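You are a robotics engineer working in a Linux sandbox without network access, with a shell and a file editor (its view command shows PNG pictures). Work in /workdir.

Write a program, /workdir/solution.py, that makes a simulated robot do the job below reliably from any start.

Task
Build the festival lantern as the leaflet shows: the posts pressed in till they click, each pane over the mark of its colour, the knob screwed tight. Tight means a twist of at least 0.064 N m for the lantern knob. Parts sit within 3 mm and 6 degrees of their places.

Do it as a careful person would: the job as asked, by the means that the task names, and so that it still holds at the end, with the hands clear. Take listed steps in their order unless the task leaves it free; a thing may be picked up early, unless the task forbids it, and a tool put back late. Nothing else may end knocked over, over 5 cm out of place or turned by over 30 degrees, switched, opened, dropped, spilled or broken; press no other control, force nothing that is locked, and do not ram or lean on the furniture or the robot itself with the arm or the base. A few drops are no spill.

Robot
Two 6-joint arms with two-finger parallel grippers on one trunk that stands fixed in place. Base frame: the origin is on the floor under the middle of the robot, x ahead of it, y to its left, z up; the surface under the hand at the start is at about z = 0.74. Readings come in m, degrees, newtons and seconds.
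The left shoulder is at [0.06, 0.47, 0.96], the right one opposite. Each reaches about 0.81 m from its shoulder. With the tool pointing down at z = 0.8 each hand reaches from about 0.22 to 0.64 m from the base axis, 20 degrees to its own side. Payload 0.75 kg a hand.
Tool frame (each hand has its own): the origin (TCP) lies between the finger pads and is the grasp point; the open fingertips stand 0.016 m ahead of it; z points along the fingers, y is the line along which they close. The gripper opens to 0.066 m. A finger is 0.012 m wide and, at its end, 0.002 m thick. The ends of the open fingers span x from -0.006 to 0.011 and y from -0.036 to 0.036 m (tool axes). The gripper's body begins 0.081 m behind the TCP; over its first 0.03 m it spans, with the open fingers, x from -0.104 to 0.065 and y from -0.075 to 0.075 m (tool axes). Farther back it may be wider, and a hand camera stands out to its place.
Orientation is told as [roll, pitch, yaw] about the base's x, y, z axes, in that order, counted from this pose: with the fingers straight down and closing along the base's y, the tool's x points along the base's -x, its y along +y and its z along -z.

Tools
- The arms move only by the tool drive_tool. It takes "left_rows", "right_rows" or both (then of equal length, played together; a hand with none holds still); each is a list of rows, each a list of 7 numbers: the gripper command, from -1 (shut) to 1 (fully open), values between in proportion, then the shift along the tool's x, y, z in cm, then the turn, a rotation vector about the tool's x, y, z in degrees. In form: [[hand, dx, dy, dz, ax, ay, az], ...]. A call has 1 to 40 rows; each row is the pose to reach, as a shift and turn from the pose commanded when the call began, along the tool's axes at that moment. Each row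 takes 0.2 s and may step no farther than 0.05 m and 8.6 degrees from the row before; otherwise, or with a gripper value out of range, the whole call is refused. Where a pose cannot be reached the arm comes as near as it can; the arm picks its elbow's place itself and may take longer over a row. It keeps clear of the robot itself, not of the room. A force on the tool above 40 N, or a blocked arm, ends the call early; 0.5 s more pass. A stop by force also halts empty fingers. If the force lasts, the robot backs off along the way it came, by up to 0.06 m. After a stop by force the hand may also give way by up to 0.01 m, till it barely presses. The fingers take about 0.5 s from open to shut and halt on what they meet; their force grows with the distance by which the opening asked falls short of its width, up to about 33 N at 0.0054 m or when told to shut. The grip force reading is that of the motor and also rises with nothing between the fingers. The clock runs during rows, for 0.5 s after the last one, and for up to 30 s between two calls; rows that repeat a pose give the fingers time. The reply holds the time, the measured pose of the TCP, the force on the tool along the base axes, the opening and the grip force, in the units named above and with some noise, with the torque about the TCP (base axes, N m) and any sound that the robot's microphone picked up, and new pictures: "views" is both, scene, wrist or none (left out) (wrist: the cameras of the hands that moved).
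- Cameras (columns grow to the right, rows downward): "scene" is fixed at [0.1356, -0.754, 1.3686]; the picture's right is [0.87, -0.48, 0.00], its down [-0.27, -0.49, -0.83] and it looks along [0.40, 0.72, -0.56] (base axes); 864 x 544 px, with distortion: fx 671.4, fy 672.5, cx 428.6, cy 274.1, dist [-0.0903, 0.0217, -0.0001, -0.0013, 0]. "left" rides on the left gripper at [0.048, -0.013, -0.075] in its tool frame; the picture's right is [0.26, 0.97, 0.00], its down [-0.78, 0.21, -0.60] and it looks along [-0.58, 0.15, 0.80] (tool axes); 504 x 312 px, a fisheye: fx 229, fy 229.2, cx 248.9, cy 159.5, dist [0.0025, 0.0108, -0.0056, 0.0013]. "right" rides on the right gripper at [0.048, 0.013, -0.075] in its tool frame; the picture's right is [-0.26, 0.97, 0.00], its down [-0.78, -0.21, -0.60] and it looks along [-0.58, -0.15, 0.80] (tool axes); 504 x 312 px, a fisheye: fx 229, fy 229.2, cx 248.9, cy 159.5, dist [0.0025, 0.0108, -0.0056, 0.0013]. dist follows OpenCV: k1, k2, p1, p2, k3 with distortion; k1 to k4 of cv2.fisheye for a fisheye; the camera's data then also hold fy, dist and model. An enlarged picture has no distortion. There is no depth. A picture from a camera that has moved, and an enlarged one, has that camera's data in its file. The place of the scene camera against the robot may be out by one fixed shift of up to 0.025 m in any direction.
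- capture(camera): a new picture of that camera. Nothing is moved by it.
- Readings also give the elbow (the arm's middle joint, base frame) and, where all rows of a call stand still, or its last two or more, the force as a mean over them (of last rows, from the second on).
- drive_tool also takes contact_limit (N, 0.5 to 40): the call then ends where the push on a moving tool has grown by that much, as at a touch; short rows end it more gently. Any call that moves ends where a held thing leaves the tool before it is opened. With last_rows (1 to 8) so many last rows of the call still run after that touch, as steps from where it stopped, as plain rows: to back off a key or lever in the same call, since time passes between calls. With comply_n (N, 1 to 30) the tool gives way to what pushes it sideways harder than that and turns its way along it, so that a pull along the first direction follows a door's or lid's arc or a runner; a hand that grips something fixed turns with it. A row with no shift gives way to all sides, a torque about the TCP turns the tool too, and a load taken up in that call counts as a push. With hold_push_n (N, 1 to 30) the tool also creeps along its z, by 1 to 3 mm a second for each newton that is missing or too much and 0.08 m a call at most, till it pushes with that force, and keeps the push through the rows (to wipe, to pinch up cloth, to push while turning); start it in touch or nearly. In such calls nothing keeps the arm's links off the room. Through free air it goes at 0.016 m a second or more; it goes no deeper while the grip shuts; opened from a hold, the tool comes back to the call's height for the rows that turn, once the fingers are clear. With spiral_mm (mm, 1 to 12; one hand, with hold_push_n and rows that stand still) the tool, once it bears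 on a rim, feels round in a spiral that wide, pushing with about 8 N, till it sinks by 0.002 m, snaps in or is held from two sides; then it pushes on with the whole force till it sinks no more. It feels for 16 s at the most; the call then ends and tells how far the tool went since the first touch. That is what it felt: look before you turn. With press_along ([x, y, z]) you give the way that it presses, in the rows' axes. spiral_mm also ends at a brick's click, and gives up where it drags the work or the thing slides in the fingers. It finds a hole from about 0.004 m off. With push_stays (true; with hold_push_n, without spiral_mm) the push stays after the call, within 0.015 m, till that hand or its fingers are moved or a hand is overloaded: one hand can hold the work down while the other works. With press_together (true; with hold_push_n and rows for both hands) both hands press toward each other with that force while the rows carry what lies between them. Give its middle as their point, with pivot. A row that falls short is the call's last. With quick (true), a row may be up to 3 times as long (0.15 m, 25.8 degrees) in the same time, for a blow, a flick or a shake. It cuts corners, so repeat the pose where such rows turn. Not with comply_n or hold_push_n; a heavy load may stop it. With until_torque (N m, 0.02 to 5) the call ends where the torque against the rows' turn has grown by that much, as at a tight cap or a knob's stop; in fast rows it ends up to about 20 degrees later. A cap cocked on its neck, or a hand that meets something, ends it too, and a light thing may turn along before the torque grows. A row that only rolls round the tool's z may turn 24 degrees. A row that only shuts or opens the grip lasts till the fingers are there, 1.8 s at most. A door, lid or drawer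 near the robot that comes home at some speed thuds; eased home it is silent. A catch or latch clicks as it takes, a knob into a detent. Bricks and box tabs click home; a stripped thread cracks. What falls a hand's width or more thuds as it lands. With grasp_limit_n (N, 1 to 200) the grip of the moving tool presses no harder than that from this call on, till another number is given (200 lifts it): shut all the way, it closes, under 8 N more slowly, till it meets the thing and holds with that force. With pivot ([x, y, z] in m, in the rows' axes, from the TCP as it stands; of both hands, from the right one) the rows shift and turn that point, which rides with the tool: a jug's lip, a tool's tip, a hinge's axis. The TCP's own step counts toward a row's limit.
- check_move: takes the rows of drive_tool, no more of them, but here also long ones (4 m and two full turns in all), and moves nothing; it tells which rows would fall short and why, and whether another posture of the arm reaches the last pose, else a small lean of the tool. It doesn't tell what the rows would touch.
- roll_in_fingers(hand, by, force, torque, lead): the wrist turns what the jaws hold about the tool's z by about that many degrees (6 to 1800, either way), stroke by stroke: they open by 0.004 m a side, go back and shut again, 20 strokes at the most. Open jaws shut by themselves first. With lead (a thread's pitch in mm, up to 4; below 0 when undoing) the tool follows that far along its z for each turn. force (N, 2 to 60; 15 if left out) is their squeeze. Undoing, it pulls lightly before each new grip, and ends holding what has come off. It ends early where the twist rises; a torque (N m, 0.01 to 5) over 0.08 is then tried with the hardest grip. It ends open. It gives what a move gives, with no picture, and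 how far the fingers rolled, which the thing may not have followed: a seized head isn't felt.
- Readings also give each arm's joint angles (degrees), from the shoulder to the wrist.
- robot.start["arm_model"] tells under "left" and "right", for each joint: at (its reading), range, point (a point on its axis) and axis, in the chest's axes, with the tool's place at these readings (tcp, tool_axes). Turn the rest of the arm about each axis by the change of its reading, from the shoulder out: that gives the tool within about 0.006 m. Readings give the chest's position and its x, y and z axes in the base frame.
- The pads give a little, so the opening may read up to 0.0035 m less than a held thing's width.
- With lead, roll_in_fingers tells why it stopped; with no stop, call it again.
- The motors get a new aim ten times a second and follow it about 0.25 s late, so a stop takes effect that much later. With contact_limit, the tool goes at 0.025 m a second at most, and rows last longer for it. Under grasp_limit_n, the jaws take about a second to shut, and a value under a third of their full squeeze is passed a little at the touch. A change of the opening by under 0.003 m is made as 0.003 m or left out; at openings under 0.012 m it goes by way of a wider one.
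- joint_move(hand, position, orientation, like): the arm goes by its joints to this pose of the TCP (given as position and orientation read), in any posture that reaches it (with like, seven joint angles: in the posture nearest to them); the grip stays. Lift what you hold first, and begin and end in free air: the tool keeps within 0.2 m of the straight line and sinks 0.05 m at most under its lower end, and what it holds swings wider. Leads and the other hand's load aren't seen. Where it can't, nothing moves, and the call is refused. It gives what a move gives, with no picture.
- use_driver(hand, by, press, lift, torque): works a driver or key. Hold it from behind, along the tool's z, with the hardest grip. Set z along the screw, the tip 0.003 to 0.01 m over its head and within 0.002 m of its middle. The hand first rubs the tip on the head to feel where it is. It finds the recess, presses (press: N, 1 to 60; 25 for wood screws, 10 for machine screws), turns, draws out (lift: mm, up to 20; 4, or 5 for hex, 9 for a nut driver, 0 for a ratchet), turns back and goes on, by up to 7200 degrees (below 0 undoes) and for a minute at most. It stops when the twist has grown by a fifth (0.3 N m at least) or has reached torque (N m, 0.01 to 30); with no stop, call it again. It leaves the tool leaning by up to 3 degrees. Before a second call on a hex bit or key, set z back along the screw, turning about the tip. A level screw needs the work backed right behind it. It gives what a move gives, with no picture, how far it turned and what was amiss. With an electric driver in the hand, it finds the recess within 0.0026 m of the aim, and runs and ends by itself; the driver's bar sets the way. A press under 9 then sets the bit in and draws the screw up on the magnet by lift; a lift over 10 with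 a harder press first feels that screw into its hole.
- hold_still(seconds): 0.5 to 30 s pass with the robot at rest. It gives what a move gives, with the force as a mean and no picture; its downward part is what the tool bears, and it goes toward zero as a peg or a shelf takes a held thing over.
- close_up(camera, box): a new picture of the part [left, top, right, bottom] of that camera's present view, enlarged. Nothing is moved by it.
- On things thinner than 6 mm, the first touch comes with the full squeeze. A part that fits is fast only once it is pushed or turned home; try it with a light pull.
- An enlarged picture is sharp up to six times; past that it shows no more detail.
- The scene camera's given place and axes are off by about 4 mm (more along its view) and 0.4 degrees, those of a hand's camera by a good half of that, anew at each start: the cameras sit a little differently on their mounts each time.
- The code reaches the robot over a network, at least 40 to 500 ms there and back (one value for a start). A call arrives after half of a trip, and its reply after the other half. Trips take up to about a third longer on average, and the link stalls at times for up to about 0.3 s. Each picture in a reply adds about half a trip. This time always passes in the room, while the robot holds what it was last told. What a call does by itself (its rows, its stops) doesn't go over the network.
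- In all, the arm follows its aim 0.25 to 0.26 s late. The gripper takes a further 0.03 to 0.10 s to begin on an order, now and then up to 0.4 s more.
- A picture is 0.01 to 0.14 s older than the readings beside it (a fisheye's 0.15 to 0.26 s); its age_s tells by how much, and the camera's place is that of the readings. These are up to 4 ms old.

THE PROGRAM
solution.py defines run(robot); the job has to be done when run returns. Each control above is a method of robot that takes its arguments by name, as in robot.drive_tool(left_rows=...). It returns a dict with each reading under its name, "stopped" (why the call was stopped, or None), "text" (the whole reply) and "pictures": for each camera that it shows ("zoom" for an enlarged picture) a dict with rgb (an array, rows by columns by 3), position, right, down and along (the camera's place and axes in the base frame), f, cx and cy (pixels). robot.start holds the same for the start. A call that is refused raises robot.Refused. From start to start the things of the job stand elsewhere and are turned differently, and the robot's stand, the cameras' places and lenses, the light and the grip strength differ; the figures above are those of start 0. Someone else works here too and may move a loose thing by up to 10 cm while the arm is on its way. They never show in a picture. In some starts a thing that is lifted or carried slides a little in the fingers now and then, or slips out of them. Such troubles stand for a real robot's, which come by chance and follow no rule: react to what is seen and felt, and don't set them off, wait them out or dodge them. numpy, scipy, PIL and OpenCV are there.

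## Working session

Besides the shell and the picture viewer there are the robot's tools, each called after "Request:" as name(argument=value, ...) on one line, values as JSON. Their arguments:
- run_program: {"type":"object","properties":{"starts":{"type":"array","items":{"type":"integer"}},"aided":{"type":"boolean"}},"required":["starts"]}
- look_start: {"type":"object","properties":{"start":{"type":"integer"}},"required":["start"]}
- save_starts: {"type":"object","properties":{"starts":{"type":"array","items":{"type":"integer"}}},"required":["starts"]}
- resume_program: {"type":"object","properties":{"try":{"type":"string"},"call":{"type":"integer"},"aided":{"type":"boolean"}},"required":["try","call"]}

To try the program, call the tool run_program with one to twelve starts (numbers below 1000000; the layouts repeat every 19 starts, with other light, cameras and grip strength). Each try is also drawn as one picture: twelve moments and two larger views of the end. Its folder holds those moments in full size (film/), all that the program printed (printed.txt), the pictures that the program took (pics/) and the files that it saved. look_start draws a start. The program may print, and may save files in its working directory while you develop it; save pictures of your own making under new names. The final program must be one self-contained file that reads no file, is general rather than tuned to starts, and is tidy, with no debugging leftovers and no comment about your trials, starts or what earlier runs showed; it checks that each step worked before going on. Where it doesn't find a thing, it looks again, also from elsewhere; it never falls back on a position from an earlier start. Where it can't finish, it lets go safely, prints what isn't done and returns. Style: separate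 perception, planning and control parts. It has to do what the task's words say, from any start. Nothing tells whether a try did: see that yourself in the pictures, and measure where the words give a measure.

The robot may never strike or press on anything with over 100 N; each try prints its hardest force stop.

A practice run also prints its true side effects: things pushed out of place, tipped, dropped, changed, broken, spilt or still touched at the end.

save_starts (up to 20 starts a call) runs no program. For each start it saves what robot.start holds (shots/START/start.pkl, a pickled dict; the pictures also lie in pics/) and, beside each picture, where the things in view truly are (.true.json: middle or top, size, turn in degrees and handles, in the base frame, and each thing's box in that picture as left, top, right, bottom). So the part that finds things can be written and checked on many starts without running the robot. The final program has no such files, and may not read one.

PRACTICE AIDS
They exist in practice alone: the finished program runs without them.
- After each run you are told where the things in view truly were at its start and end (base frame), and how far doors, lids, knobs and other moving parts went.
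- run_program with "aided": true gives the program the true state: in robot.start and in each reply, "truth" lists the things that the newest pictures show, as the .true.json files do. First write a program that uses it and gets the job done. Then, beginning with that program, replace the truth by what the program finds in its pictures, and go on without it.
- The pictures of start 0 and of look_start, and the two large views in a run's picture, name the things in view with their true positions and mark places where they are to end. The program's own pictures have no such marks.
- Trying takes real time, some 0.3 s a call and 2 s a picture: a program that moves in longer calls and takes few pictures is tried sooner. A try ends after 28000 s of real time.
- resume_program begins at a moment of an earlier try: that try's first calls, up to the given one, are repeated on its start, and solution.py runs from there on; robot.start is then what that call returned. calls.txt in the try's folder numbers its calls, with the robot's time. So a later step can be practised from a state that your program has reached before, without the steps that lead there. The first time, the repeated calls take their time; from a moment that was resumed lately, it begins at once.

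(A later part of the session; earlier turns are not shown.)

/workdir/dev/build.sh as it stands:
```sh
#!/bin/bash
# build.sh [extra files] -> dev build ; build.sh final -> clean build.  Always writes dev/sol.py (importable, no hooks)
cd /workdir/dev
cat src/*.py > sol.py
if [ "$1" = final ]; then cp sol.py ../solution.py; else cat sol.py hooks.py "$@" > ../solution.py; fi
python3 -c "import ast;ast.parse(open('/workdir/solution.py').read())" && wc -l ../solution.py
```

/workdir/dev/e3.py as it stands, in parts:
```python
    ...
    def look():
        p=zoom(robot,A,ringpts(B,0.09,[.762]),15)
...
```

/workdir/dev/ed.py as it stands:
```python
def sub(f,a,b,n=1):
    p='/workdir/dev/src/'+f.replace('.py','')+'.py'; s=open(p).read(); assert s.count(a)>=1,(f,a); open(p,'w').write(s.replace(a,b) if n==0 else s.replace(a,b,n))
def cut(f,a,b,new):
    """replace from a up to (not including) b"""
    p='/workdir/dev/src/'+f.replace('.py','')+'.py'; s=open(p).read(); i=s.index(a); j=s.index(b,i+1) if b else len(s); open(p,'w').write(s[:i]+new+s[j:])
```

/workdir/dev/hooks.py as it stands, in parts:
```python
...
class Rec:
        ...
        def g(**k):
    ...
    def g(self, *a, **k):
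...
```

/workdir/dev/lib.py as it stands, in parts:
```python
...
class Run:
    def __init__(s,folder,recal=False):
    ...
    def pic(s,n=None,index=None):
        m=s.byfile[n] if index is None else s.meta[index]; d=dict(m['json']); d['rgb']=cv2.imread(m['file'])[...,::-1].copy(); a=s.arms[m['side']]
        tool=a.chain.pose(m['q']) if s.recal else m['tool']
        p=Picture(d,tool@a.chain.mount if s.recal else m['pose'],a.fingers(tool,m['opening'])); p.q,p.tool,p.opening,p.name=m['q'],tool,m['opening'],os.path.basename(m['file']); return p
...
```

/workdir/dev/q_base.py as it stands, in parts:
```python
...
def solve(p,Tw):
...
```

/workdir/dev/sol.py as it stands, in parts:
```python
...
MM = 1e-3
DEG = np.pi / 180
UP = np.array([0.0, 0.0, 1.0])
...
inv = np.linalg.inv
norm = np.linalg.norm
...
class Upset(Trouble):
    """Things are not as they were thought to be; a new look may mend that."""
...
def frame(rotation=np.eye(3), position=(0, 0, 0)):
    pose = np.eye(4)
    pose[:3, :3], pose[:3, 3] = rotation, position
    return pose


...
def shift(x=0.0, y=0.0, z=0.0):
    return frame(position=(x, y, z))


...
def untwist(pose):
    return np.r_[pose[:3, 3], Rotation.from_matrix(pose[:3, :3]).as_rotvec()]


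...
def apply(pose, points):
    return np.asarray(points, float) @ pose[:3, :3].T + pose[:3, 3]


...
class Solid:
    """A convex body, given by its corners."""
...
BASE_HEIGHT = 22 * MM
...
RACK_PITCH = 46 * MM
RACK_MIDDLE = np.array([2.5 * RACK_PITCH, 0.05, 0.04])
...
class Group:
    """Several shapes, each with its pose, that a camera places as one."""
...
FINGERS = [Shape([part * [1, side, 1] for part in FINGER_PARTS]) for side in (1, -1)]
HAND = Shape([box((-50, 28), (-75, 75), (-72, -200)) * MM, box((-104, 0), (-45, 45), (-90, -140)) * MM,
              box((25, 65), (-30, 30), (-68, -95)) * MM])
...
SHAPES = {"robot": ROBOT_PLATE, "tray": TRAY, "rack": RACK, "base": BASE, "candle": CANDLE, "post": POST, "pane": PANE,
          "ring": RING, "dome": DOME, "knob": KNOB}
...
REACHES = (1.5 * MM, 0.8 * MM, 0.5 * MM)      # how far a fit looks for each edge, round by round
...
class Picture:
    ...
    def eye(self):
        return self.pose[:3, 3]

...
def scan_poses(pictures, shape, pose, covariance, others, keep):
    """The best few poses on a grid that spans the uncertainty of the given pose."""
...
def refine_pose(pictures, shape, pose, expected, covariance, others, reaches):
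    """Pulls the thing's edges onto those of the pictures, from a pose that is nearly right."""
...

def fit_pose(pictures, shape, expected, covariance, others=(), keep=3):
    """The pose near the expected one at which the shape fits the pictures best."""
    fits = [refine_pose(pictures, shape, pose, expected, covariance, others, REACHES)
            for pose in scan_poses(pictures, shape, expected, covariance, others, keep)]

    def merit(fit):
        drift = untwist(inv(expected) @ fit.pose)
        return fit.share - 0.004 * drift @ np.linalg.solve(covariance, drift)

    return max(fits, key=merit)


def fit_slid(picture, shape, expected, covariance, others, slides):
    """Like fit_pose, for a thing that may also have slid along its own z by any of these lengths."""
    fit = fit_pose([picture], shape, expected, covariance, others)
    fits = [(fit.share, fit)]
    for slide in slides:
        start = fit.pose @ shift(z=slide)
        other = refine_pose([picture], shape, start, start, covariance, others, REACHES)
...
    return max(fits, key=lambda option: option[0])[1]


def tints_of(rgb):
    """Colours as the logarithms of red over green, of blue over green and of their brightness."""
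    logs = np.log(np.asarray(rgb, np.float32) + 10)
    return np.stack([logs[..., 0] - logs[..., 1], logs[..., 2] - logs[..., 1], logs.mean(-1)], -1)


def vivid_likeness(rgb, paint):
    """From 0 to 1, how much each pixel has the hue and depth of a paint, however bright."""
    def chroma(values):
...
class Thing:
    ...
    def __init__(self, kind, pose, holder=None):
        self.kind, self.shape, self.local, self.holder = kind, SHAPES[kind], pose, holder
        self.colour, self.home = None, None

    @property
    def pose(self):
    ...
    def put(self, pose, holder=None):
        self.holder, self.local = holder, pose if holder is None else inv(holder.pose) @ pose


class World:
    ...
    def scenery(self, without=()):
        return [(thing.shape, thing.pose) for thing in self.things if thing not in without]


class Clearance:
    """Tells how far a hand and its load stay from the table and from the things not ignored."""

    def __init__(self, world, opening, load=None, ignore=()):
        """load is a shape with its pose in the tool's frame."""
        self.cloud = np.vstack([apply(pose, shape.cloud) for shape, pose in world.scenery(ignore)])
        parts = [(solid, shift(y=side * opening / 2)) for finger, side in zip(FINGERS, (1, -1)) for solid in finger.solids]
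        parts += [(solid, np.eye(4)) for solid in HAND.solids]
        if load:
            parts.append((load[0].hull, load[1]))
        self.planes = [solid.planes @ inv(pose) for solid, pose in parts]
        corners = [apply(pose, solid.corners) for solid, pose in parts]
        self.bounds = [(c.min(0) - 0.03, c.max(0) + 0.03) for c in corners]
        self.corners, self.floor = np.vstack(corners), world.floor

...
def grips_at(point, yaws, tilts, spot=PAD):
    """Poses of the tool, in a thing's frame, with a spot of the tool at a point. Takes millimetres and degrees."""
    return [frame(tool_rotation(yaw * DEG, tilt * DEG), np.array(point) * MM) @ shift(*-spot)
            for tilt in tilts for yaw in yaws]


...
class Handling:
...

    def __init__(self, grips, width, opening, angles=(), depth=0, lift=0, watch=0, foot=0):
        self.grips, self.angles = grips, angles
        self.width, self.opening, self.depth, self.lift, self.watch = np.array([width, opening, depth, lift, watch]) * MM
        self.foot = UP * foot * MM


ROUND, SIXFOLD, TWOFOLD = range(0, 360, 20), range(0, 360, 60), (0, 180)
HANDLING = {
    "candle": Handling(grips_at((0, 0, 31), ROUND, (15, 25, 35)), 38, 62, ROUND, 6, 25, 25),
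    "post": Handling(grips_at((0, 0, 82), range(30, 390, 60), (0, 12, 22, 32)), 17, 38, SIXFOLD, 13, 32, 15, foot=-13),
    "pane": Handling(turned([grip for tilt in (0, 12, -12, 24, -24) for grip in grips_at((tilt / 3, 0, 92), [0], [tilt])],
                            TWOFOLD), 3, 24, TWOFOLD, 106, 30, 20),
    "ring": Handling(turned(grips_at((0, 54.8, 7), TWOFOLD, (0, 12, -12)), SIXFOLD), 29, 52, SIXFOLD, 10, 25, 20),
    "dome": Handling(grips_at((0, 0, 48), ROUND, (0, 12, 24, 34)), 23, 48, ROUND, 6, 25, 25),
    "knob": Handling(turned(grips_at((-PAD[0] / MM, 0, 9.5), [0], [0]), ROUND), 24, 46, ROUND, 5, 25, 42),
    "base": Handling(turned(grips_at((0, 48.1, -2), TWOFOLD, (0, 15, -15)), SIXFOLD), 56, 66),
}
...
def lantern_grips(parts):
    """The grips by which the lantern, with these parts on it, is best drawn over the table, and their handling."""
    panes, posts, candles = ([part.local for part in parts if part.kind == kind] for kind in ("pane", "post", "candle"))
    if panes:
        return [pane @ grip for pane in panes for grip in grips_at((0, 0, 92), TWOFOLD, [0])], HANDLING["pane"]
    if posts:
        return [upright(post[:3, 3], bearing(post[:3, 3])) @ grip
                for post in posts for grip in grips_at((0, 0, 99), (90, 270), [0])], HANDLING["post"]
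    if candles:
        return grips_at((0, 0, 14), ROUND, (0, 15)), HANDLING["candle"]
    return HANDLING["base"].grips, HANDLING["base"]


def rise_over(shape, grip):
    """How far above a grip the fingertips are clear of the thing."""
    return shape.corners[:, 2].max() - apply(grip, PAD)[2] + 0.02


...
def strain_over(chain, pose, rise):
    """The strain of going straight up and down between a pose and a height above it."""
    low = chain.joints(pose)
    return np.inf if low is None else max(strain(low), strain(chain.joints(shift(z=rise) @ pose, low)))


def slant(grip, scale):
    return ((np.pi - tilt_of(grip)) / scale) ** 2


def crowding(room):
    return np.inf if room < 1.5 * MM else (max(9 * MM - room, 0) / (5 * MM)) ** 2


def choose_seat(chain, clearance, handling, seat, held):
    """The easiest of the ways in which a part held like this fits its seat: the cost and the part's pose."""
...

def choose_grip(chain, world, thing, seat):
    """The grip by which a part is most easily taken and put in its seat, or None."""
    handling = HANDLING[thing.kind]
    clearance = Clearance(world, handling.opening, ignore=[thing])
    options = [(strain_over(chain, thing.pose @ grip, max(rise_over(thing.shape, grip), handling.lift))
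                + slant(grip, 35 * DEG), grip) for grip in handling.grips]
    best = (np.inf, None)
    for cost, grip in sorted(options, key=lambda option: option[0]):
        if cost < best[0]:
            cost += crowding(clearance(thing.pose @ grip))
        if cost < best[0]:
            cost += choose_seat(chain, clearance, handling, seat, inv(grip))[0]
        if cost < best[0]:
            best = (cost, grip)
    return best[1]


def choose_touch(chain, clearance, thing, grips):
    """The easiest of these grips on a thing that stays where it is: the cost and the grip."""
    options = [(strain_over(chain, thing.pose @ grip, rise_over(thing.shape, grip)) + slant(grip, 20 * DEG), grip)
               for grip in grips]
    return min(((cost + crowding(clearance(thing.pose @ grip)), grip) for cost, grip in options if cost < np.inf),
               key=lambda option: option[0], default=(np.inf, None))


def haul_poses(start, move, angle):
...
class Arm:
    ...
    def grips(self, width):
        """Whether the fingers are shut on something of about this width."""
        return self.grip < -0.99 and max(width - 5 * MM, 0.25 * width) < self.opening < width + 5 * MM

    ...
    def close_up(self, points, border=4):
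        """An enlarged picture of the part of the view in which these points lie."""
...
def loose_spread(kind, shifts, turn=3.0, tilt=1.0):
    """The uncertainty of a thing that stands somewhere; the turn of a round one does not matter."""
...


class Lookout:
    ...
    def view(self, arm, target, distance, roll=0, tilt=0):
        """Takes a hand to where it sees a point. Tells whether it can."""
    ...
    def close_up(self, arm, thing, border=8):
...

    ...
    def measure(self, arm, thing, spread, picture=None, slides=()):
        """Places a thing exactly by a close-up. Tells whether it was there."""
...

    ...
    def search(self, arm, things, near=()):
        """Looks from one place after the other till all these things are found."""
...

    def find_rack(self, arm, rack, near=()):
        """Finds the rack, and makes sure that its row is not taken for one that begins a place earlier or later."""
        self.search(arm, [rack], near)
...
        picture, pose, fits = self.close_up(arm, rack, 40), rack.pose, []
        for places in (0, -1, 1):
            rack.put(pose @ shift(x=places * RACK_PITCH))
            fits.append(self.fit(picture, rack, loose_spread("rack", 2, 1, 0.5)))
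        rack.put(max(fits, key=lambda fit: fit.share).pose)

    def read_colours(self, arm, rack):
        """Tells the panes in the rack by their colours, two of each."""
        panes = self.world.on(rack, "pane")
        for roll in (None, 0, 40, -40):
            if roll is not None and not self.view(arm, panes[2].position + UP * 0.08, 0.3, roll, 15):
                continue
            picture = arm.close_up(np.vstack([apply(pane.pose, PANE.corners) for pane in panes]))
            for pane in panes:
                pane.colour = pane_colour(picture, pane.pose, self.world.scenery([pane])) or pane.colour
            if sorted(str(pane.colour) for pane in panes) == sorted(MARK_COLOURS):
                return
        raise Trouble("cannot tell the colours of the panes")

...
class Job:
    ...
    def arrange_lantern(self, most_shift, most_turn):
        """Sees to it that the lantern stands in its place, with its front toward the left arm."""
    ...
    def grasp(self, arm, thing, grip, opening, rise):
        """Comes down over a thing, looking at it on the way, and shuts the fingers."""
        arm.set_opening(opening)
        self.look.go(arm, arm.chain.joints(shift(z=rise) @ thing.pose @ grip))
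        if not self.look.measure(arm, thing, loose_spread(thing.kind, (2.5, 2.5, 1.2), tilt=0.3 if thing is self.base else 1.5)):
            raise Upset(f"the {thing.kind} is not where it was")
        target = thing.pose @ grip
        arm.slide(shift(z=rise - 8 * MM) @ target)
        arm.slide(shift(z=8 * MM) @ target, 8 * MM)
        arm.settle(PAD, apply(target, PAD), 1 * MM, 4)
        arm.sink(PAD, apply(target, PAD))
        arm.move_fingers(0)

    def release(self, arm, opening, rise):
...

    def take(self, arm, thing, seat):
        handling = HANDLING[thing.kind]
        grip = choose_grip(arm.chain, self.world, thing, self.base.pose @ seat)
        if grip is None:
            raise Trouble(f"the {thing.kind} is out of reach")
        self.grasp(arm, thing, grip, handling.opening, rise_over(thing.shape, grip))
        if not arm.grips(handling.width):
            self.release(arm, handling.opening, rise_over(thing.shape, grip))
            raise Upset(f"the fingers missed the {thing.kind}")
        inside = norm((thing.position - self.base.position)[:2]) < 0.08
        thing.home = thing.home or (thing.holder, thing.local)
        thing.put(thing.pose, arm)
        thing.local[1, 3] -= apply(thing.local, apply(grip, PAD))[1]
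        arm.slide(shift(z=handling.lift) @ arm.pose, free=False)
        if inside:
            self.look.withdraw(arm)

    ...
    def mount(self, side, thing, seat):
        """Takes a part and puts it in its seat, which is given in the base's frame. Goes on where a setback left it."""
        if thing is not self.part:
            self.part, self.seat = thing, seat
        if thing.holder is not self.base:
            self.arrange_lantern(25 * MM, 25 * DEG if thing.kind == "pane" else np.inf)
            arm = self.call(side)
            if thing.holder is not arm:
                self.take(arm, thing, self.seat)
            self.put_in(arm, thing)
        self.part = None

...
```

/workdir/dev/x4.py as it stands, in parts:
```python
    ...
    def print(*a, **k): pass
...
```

View /workdir/tmp/a.png

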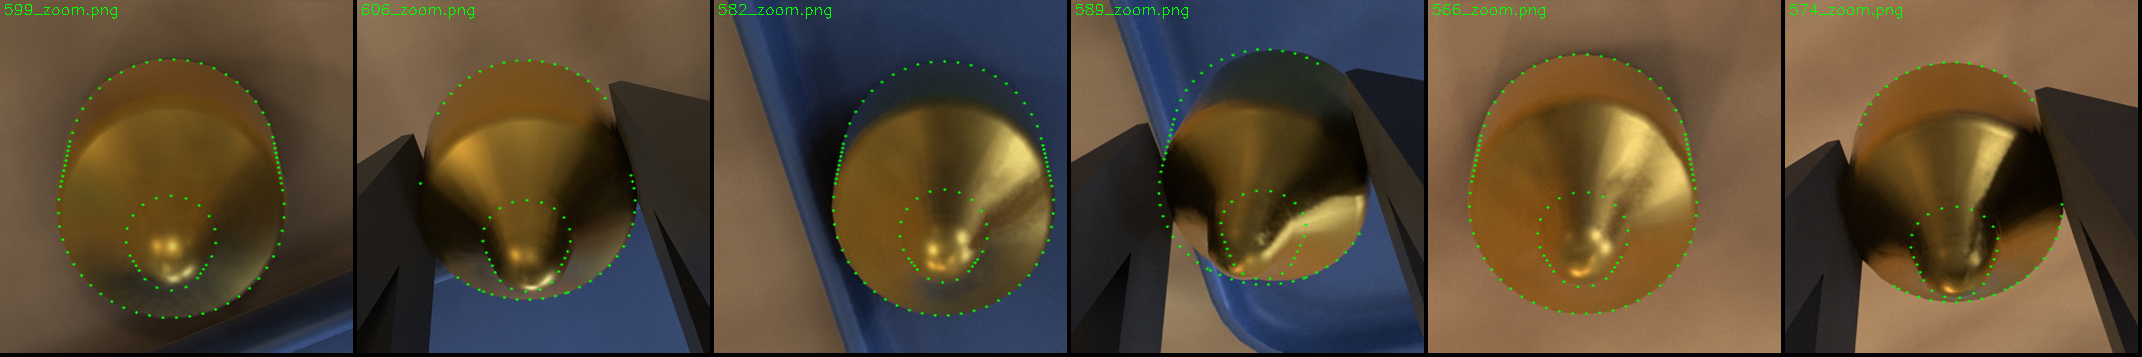

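```bash
cd /workdir/dev && for k in base post; do echo -n "$k: "; cat ../runs/02[12]*/trace.txt | awk -v k=$k '/> grasp/{p=($0 ~ k) ? $7:0} p && /move_fingers/ {c[p" "$5]++; p=0} END{for(x in c) printf "%s:%d  ",x,c[x]}' | tr -s ' ' | fold -w 220; echo; done
python3 - <<'E'
from ed import *
cut('c_vision','def fit_slid(','def tints_of','''def fit_slid(picture, shape, expected, covariance, others, slides):
    """Like fit_pose, but follows a thing that lies far out, or that has slid along its own z by one of these lengths."""
    fit = fit_pose([picture], shape, expected, covariance, others)
    for _ in range(2):
        if surprise(expected, fit.pose, covariance) < 3:
            break
        expected, again = fit.pose, fit_pose([picture], shape, fit.pose, covariance, others)
        if again.share < fit.share + 0.02:
            break
        fit = again
    fits = [(fit.share, fit)]
    for slide in slides:
        start = fit.pose @ shift(z=slide)
        other = refine_pose([picture], shape, start, start, covariance, others, REACHES)
        fits.append((other.share - 0.04 - 3 * abs(slide), other))
    return max(fits, key=lambda option: option[0])[1]


''')
cut('c_vision','def fit_pose(','def fit_slid','''def surprise(expected, pose, covariance):
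    """The square of how many deviations a pose lies from the expected one."""
    drift = untwist(inv(expected) @ pose)
    return drift @ np.linalg.solve(covariance, drift)


def fit_pose(pictures, shape, expected, covariance, others=(), keep=3):
    """The pose near the expected one at which the shape fits the pictures best."""
    fits = [refine_pose(pictures, shape, pose, expected, covariance, others, REACHES)
            for pose in scan_poses(pictures, shape, expected, covariance, others, keep)]
    return max(fits, key=lambda fit: fit.share - 0.004 * surprise(expected, fit.pose, covariance))


''')
cut('e_world','    def __init__(self, world, opening, load=None, ignore=()):','        parts += [(solid, np.eye(4)) for solid in HAND.solids]','''    def __init__(self, world, openings, load=None, ignore=()):
        """The fingers may move between the openings. load is a shape with its pose in the tool's frame."""
        self.cloud = np.vstack([apply(pose, shape.cloud) for shape, pose in world.scenery(ignore)])
        parts = [(Solid(np.vstack([solid.corners + (0, side * opening / 2, 0) for opening in np.ravel(openings)])), np.eye(4))
                 for finger, side in zip(FINGERS, (1, -1)) for solid in finger.solids]
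''')
cut('e_world','def choose_grip(','def choose_touch','''def choose_grip(chain, world, thing, seat):
    """The grip by which a part is most easily taken and put in its seat, or None."""
    handling = HANDLING[thing.kind]
    clearance = Clearance(world, (handling.width, handling.opening), ignore=[thing])

    def first_cost(grip):
        pose = thing.pose @ grip
        shunned = sum(3 * (pose[:3, 1] @ axis) ** 8 for axis in thing.failed_grips)
        return strain_over(chain, pose, max(rise_over(thing.shape, grip), handling.lift)) + slant(grip, 35 * DEG) + shunned

    best = (np.inf, None)
    for grips in (handling.grips, handling.spare_grips):
        for cost, grip in sorted(((first_cost(grip), grip) for grip in grips), key=lambda option: option[0]):
            if cost < best[0]:
                cost += crowding(clearance(thing.pose @ grip))
            if cost < best[0]:
                cost += choose_seat(chain, clearance, handling, seat, inv(grip))[0]
            if cost < best[0]:
                best = (cost, grip)
        if best[1] is not None:
            break
    return best[1]


''')
sub('e_world','        self.colour, self.home = None, None\n','        self.colour, self.home = None, None\n        self.failed_grips = []           # the lines along which the fingers have closed on it in vain\n')
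sub('e_world','lift=0, watch=0, foot=0):\n        self.grips, self.angles = grips, angles','lift=0, watch=0, foot=0, spare_grips=()):\n        self.grips, self.spare_grips, self.angles = grips, spare_grips, angles')
sub('e_world','24, 46, ROUND, 5, 25, 42),','24, 44, ROUND, 5, 25, 42,\n                     spare_grips=grips_at((0, 0, 15.5), ROUND, [0])),')
sub('e_world','SIXFOLD), 56, 66),','SIXFOLD), 57, 66),')
cut('e_world','    panes, posts, candles = (','    if panes:','''    panes, posts, candles, rings, domes = ([part.local for part in parts if part.kind == kind]
                                           for kind in ("pane", "post", "candle", "ring", "dome"))
    for kind, tops in (("dome", domes), ("ring", rings)):
        if tops:
            return [tops[0] @ grip for grip in HANDLING[kind].grips], HANDLING[kind]
''')
sub('f_arm','max(width - 5 * MM, 0.25 * width) < self.opening < width + 5 * MM','max(width - 3.5 * MM, 0.25 * width) < self.opening < width + 1.3 * MM')
sub('h_job','''            self.release(arm, handling.opening, rise_over(thing.shape, grip))
            raise Upset(f"the fingers missed the {thing.kind}")''','''            thing.failed_grips.append(arm.pose[:3, 1])
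            self.release(arm, handling.opening, rise_over(thing.shape, grip))
            raise Upset(f"the fingers missed the {thing.kind}")''')
sub('h_job','''        if not self.look.measure(arm, thing, loose_spread(thing.kind, (2.5, 2.5, 1.2), tilt=0.3 if thing is self.base else 1.5)):
''','''        shifts = (2.5, 2.5, 2.5 if thing.holder is None and thing is not self.base else 1.2)
        if not self.look.measure(arm, thing, loose_spread(thing.kind, shifts, tilt=0.3 if thing is self.base else 1.5)):
''')
sub('h_job','''            self.arrange_lantern(25 * MM, 25 * DEG if thing.kind == "pane" else np.inf)
''','''            shoulder = self.arms[side].chain.shoulder
            farther = norm(self.base.position - shoulder) > norm(self.place + UP * BASE_HEIGHT - shoulder) + 0.015
            self.arrange_lantern(12 * MM if farther else np.inf, 25 * DEG if thing.kind == "pane" else np.inf)
''')
cut('g_look','    def find_rack(','    def read_colours','''    def find_rack(self, arm, rack, near=()):
        """Finds the rack, and makes sure that its row is not taken for one that begins some places earlier or later."""
        self.search(arm, [rack], near)
        for _ in range(4):
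            self.view(arm, apply(rack.pose, RACK_MIDDLE), 0.36)
            picture, pose, fits = self.close_up(arm, rack, 40), rack.pose, []
            for places in (0, -1, 1):
                rack.put(pose @ shift(x=places * RACK_PITCH))
                fits.append(self.fit(picture, rack, loose_spread("rack", 2, 1, 0.5)))
            best = max(fits, key=lambda fit: fit.share)
            rack.put(best.pose)
            if best is fits[0]:
                return

''')
E
./build.sh; cat > m32.py <<'E'
# re-run logged fits with the present code: m32.py RUN:n[:sz] ...
from lib import *
for a in sys.argv[1:]:
    run,n,*o=a.split(':'); r=Run(run); f=r.fits[int(n)]; p=r.pic(index=f['index'][0]); cov=f['cov'].copy()
    if o: cov[2,2]=(float(o[0])*MM)**2
    t=time.time(); g=fit_slid(p,Group([(SHAPES[k],T) for k,T in f['members']]),f['expected'],cov,[(SHAPES[k],T) for k,T in f['others'] if k],())
    print(a,'%.2f -> %.2f'%(f['share'],g.share),f['pose'][:3,3]*1e3,g.pose[:3,3]*1e3,'%.1f s'%(time.time()-t))
E
python3 m32.py 022_start116:158:2.5 022_start119:160:2.5 022_start116:162 022_start116:163 021_start114:117 021_start116:123 021_start116:126 021_start117:113 021_start101:116 021_start116:136 022_start116:160
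```

```text
base: 0.0240 2.0:2 0.0240 2.1:2 0.0240 2.2:6 0.0340 16.5:6 0.0340 16.6:2 0.0340 16.7:4 0.0660 56.2:1 0.0660 56.3:2 0.0660 56.4:5 0.0660 56.5:3 0.0660 56.6:2 
post: 0.0130 6.6:6 0.0130 6.7:16 0.0130 6.8:7 0.0130 6.9:1 0.0380 16.3:5 0.0380 16.4:4 0.0380 16.5:23 0.0380 16.6:15 0.0380 16.7:24 0.0130 6.4:2 0.0130 6.5:14 
2248 ../solution.py
022_start116:158:2.5 0.55 -> 0.81 [ 447.16 -444.11  741.93] [ 443.83 -442.89  749.92] 0.4 s
022_start119:160:2.5 0.83 -> 0.84 [ 447.64 -544.13  742.19] [ 447.55 -544.12  742.42] 0.2 s
022_start116:162 0.48 -> 0.48 [272.31 107.17 762.17] [272.31 107.17 762.17] 2.6 s
022_start116:163 0.49 -> 0.57 [268.14 106.8  761.22] [267.6  104.19 761.77] 2.8 s
021_start114:117 0.49 -> 0.74 [330.69 -21.77 761.46] [329.62 -21.63 761.6 ] 4.7 s
021_start116:123 0.46 -> 0.69 [326.75 -18.18 762.  ] [328.   -18.56 762.27] 5.2 s
021_start116:126 0.42 -> 0.69 [332.97 -21.43 762.75] [332.79 -27.37 762.25] 6.2 s
021_start117:113 0.40 -> 0.69 [325.11 -19.46 761.22] [325.91 -27.3  760.73] 8.1 s
021_start101:116 0.26 -> 0.26 [291.02 -76.93 761.4 ] [291.02 -76.93 761.4 ] 1.7 s
021_start116:136 0.42 -> 0.71 [328.39 -27.46 762.2 ] [324.23 -24.42 763.24] 5.7 s
022_start116:160 0.22 -> 0.22 [324.95 -12.73 762.42] [324.95 -12.73 762.42] 2.6 s
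```

```bash
cd /workdir && ls && wc -l dev/src/*.py solution.py
```

```text
dev
pics
runs
shots
solution.py
start0
tmp
   170 dev/src/a_geometry.py
   267 dev/src/b_shapes.py
   314 dev/src/c_vision.py
   184 dev/src/d_chain.py
   313 dev/src/e_world.py
   253 dev/src/f_arm.py
   194 dev/src/g_look.py
   430 dev/src/h_job.py
  2248 solution.py
  4373 total
```

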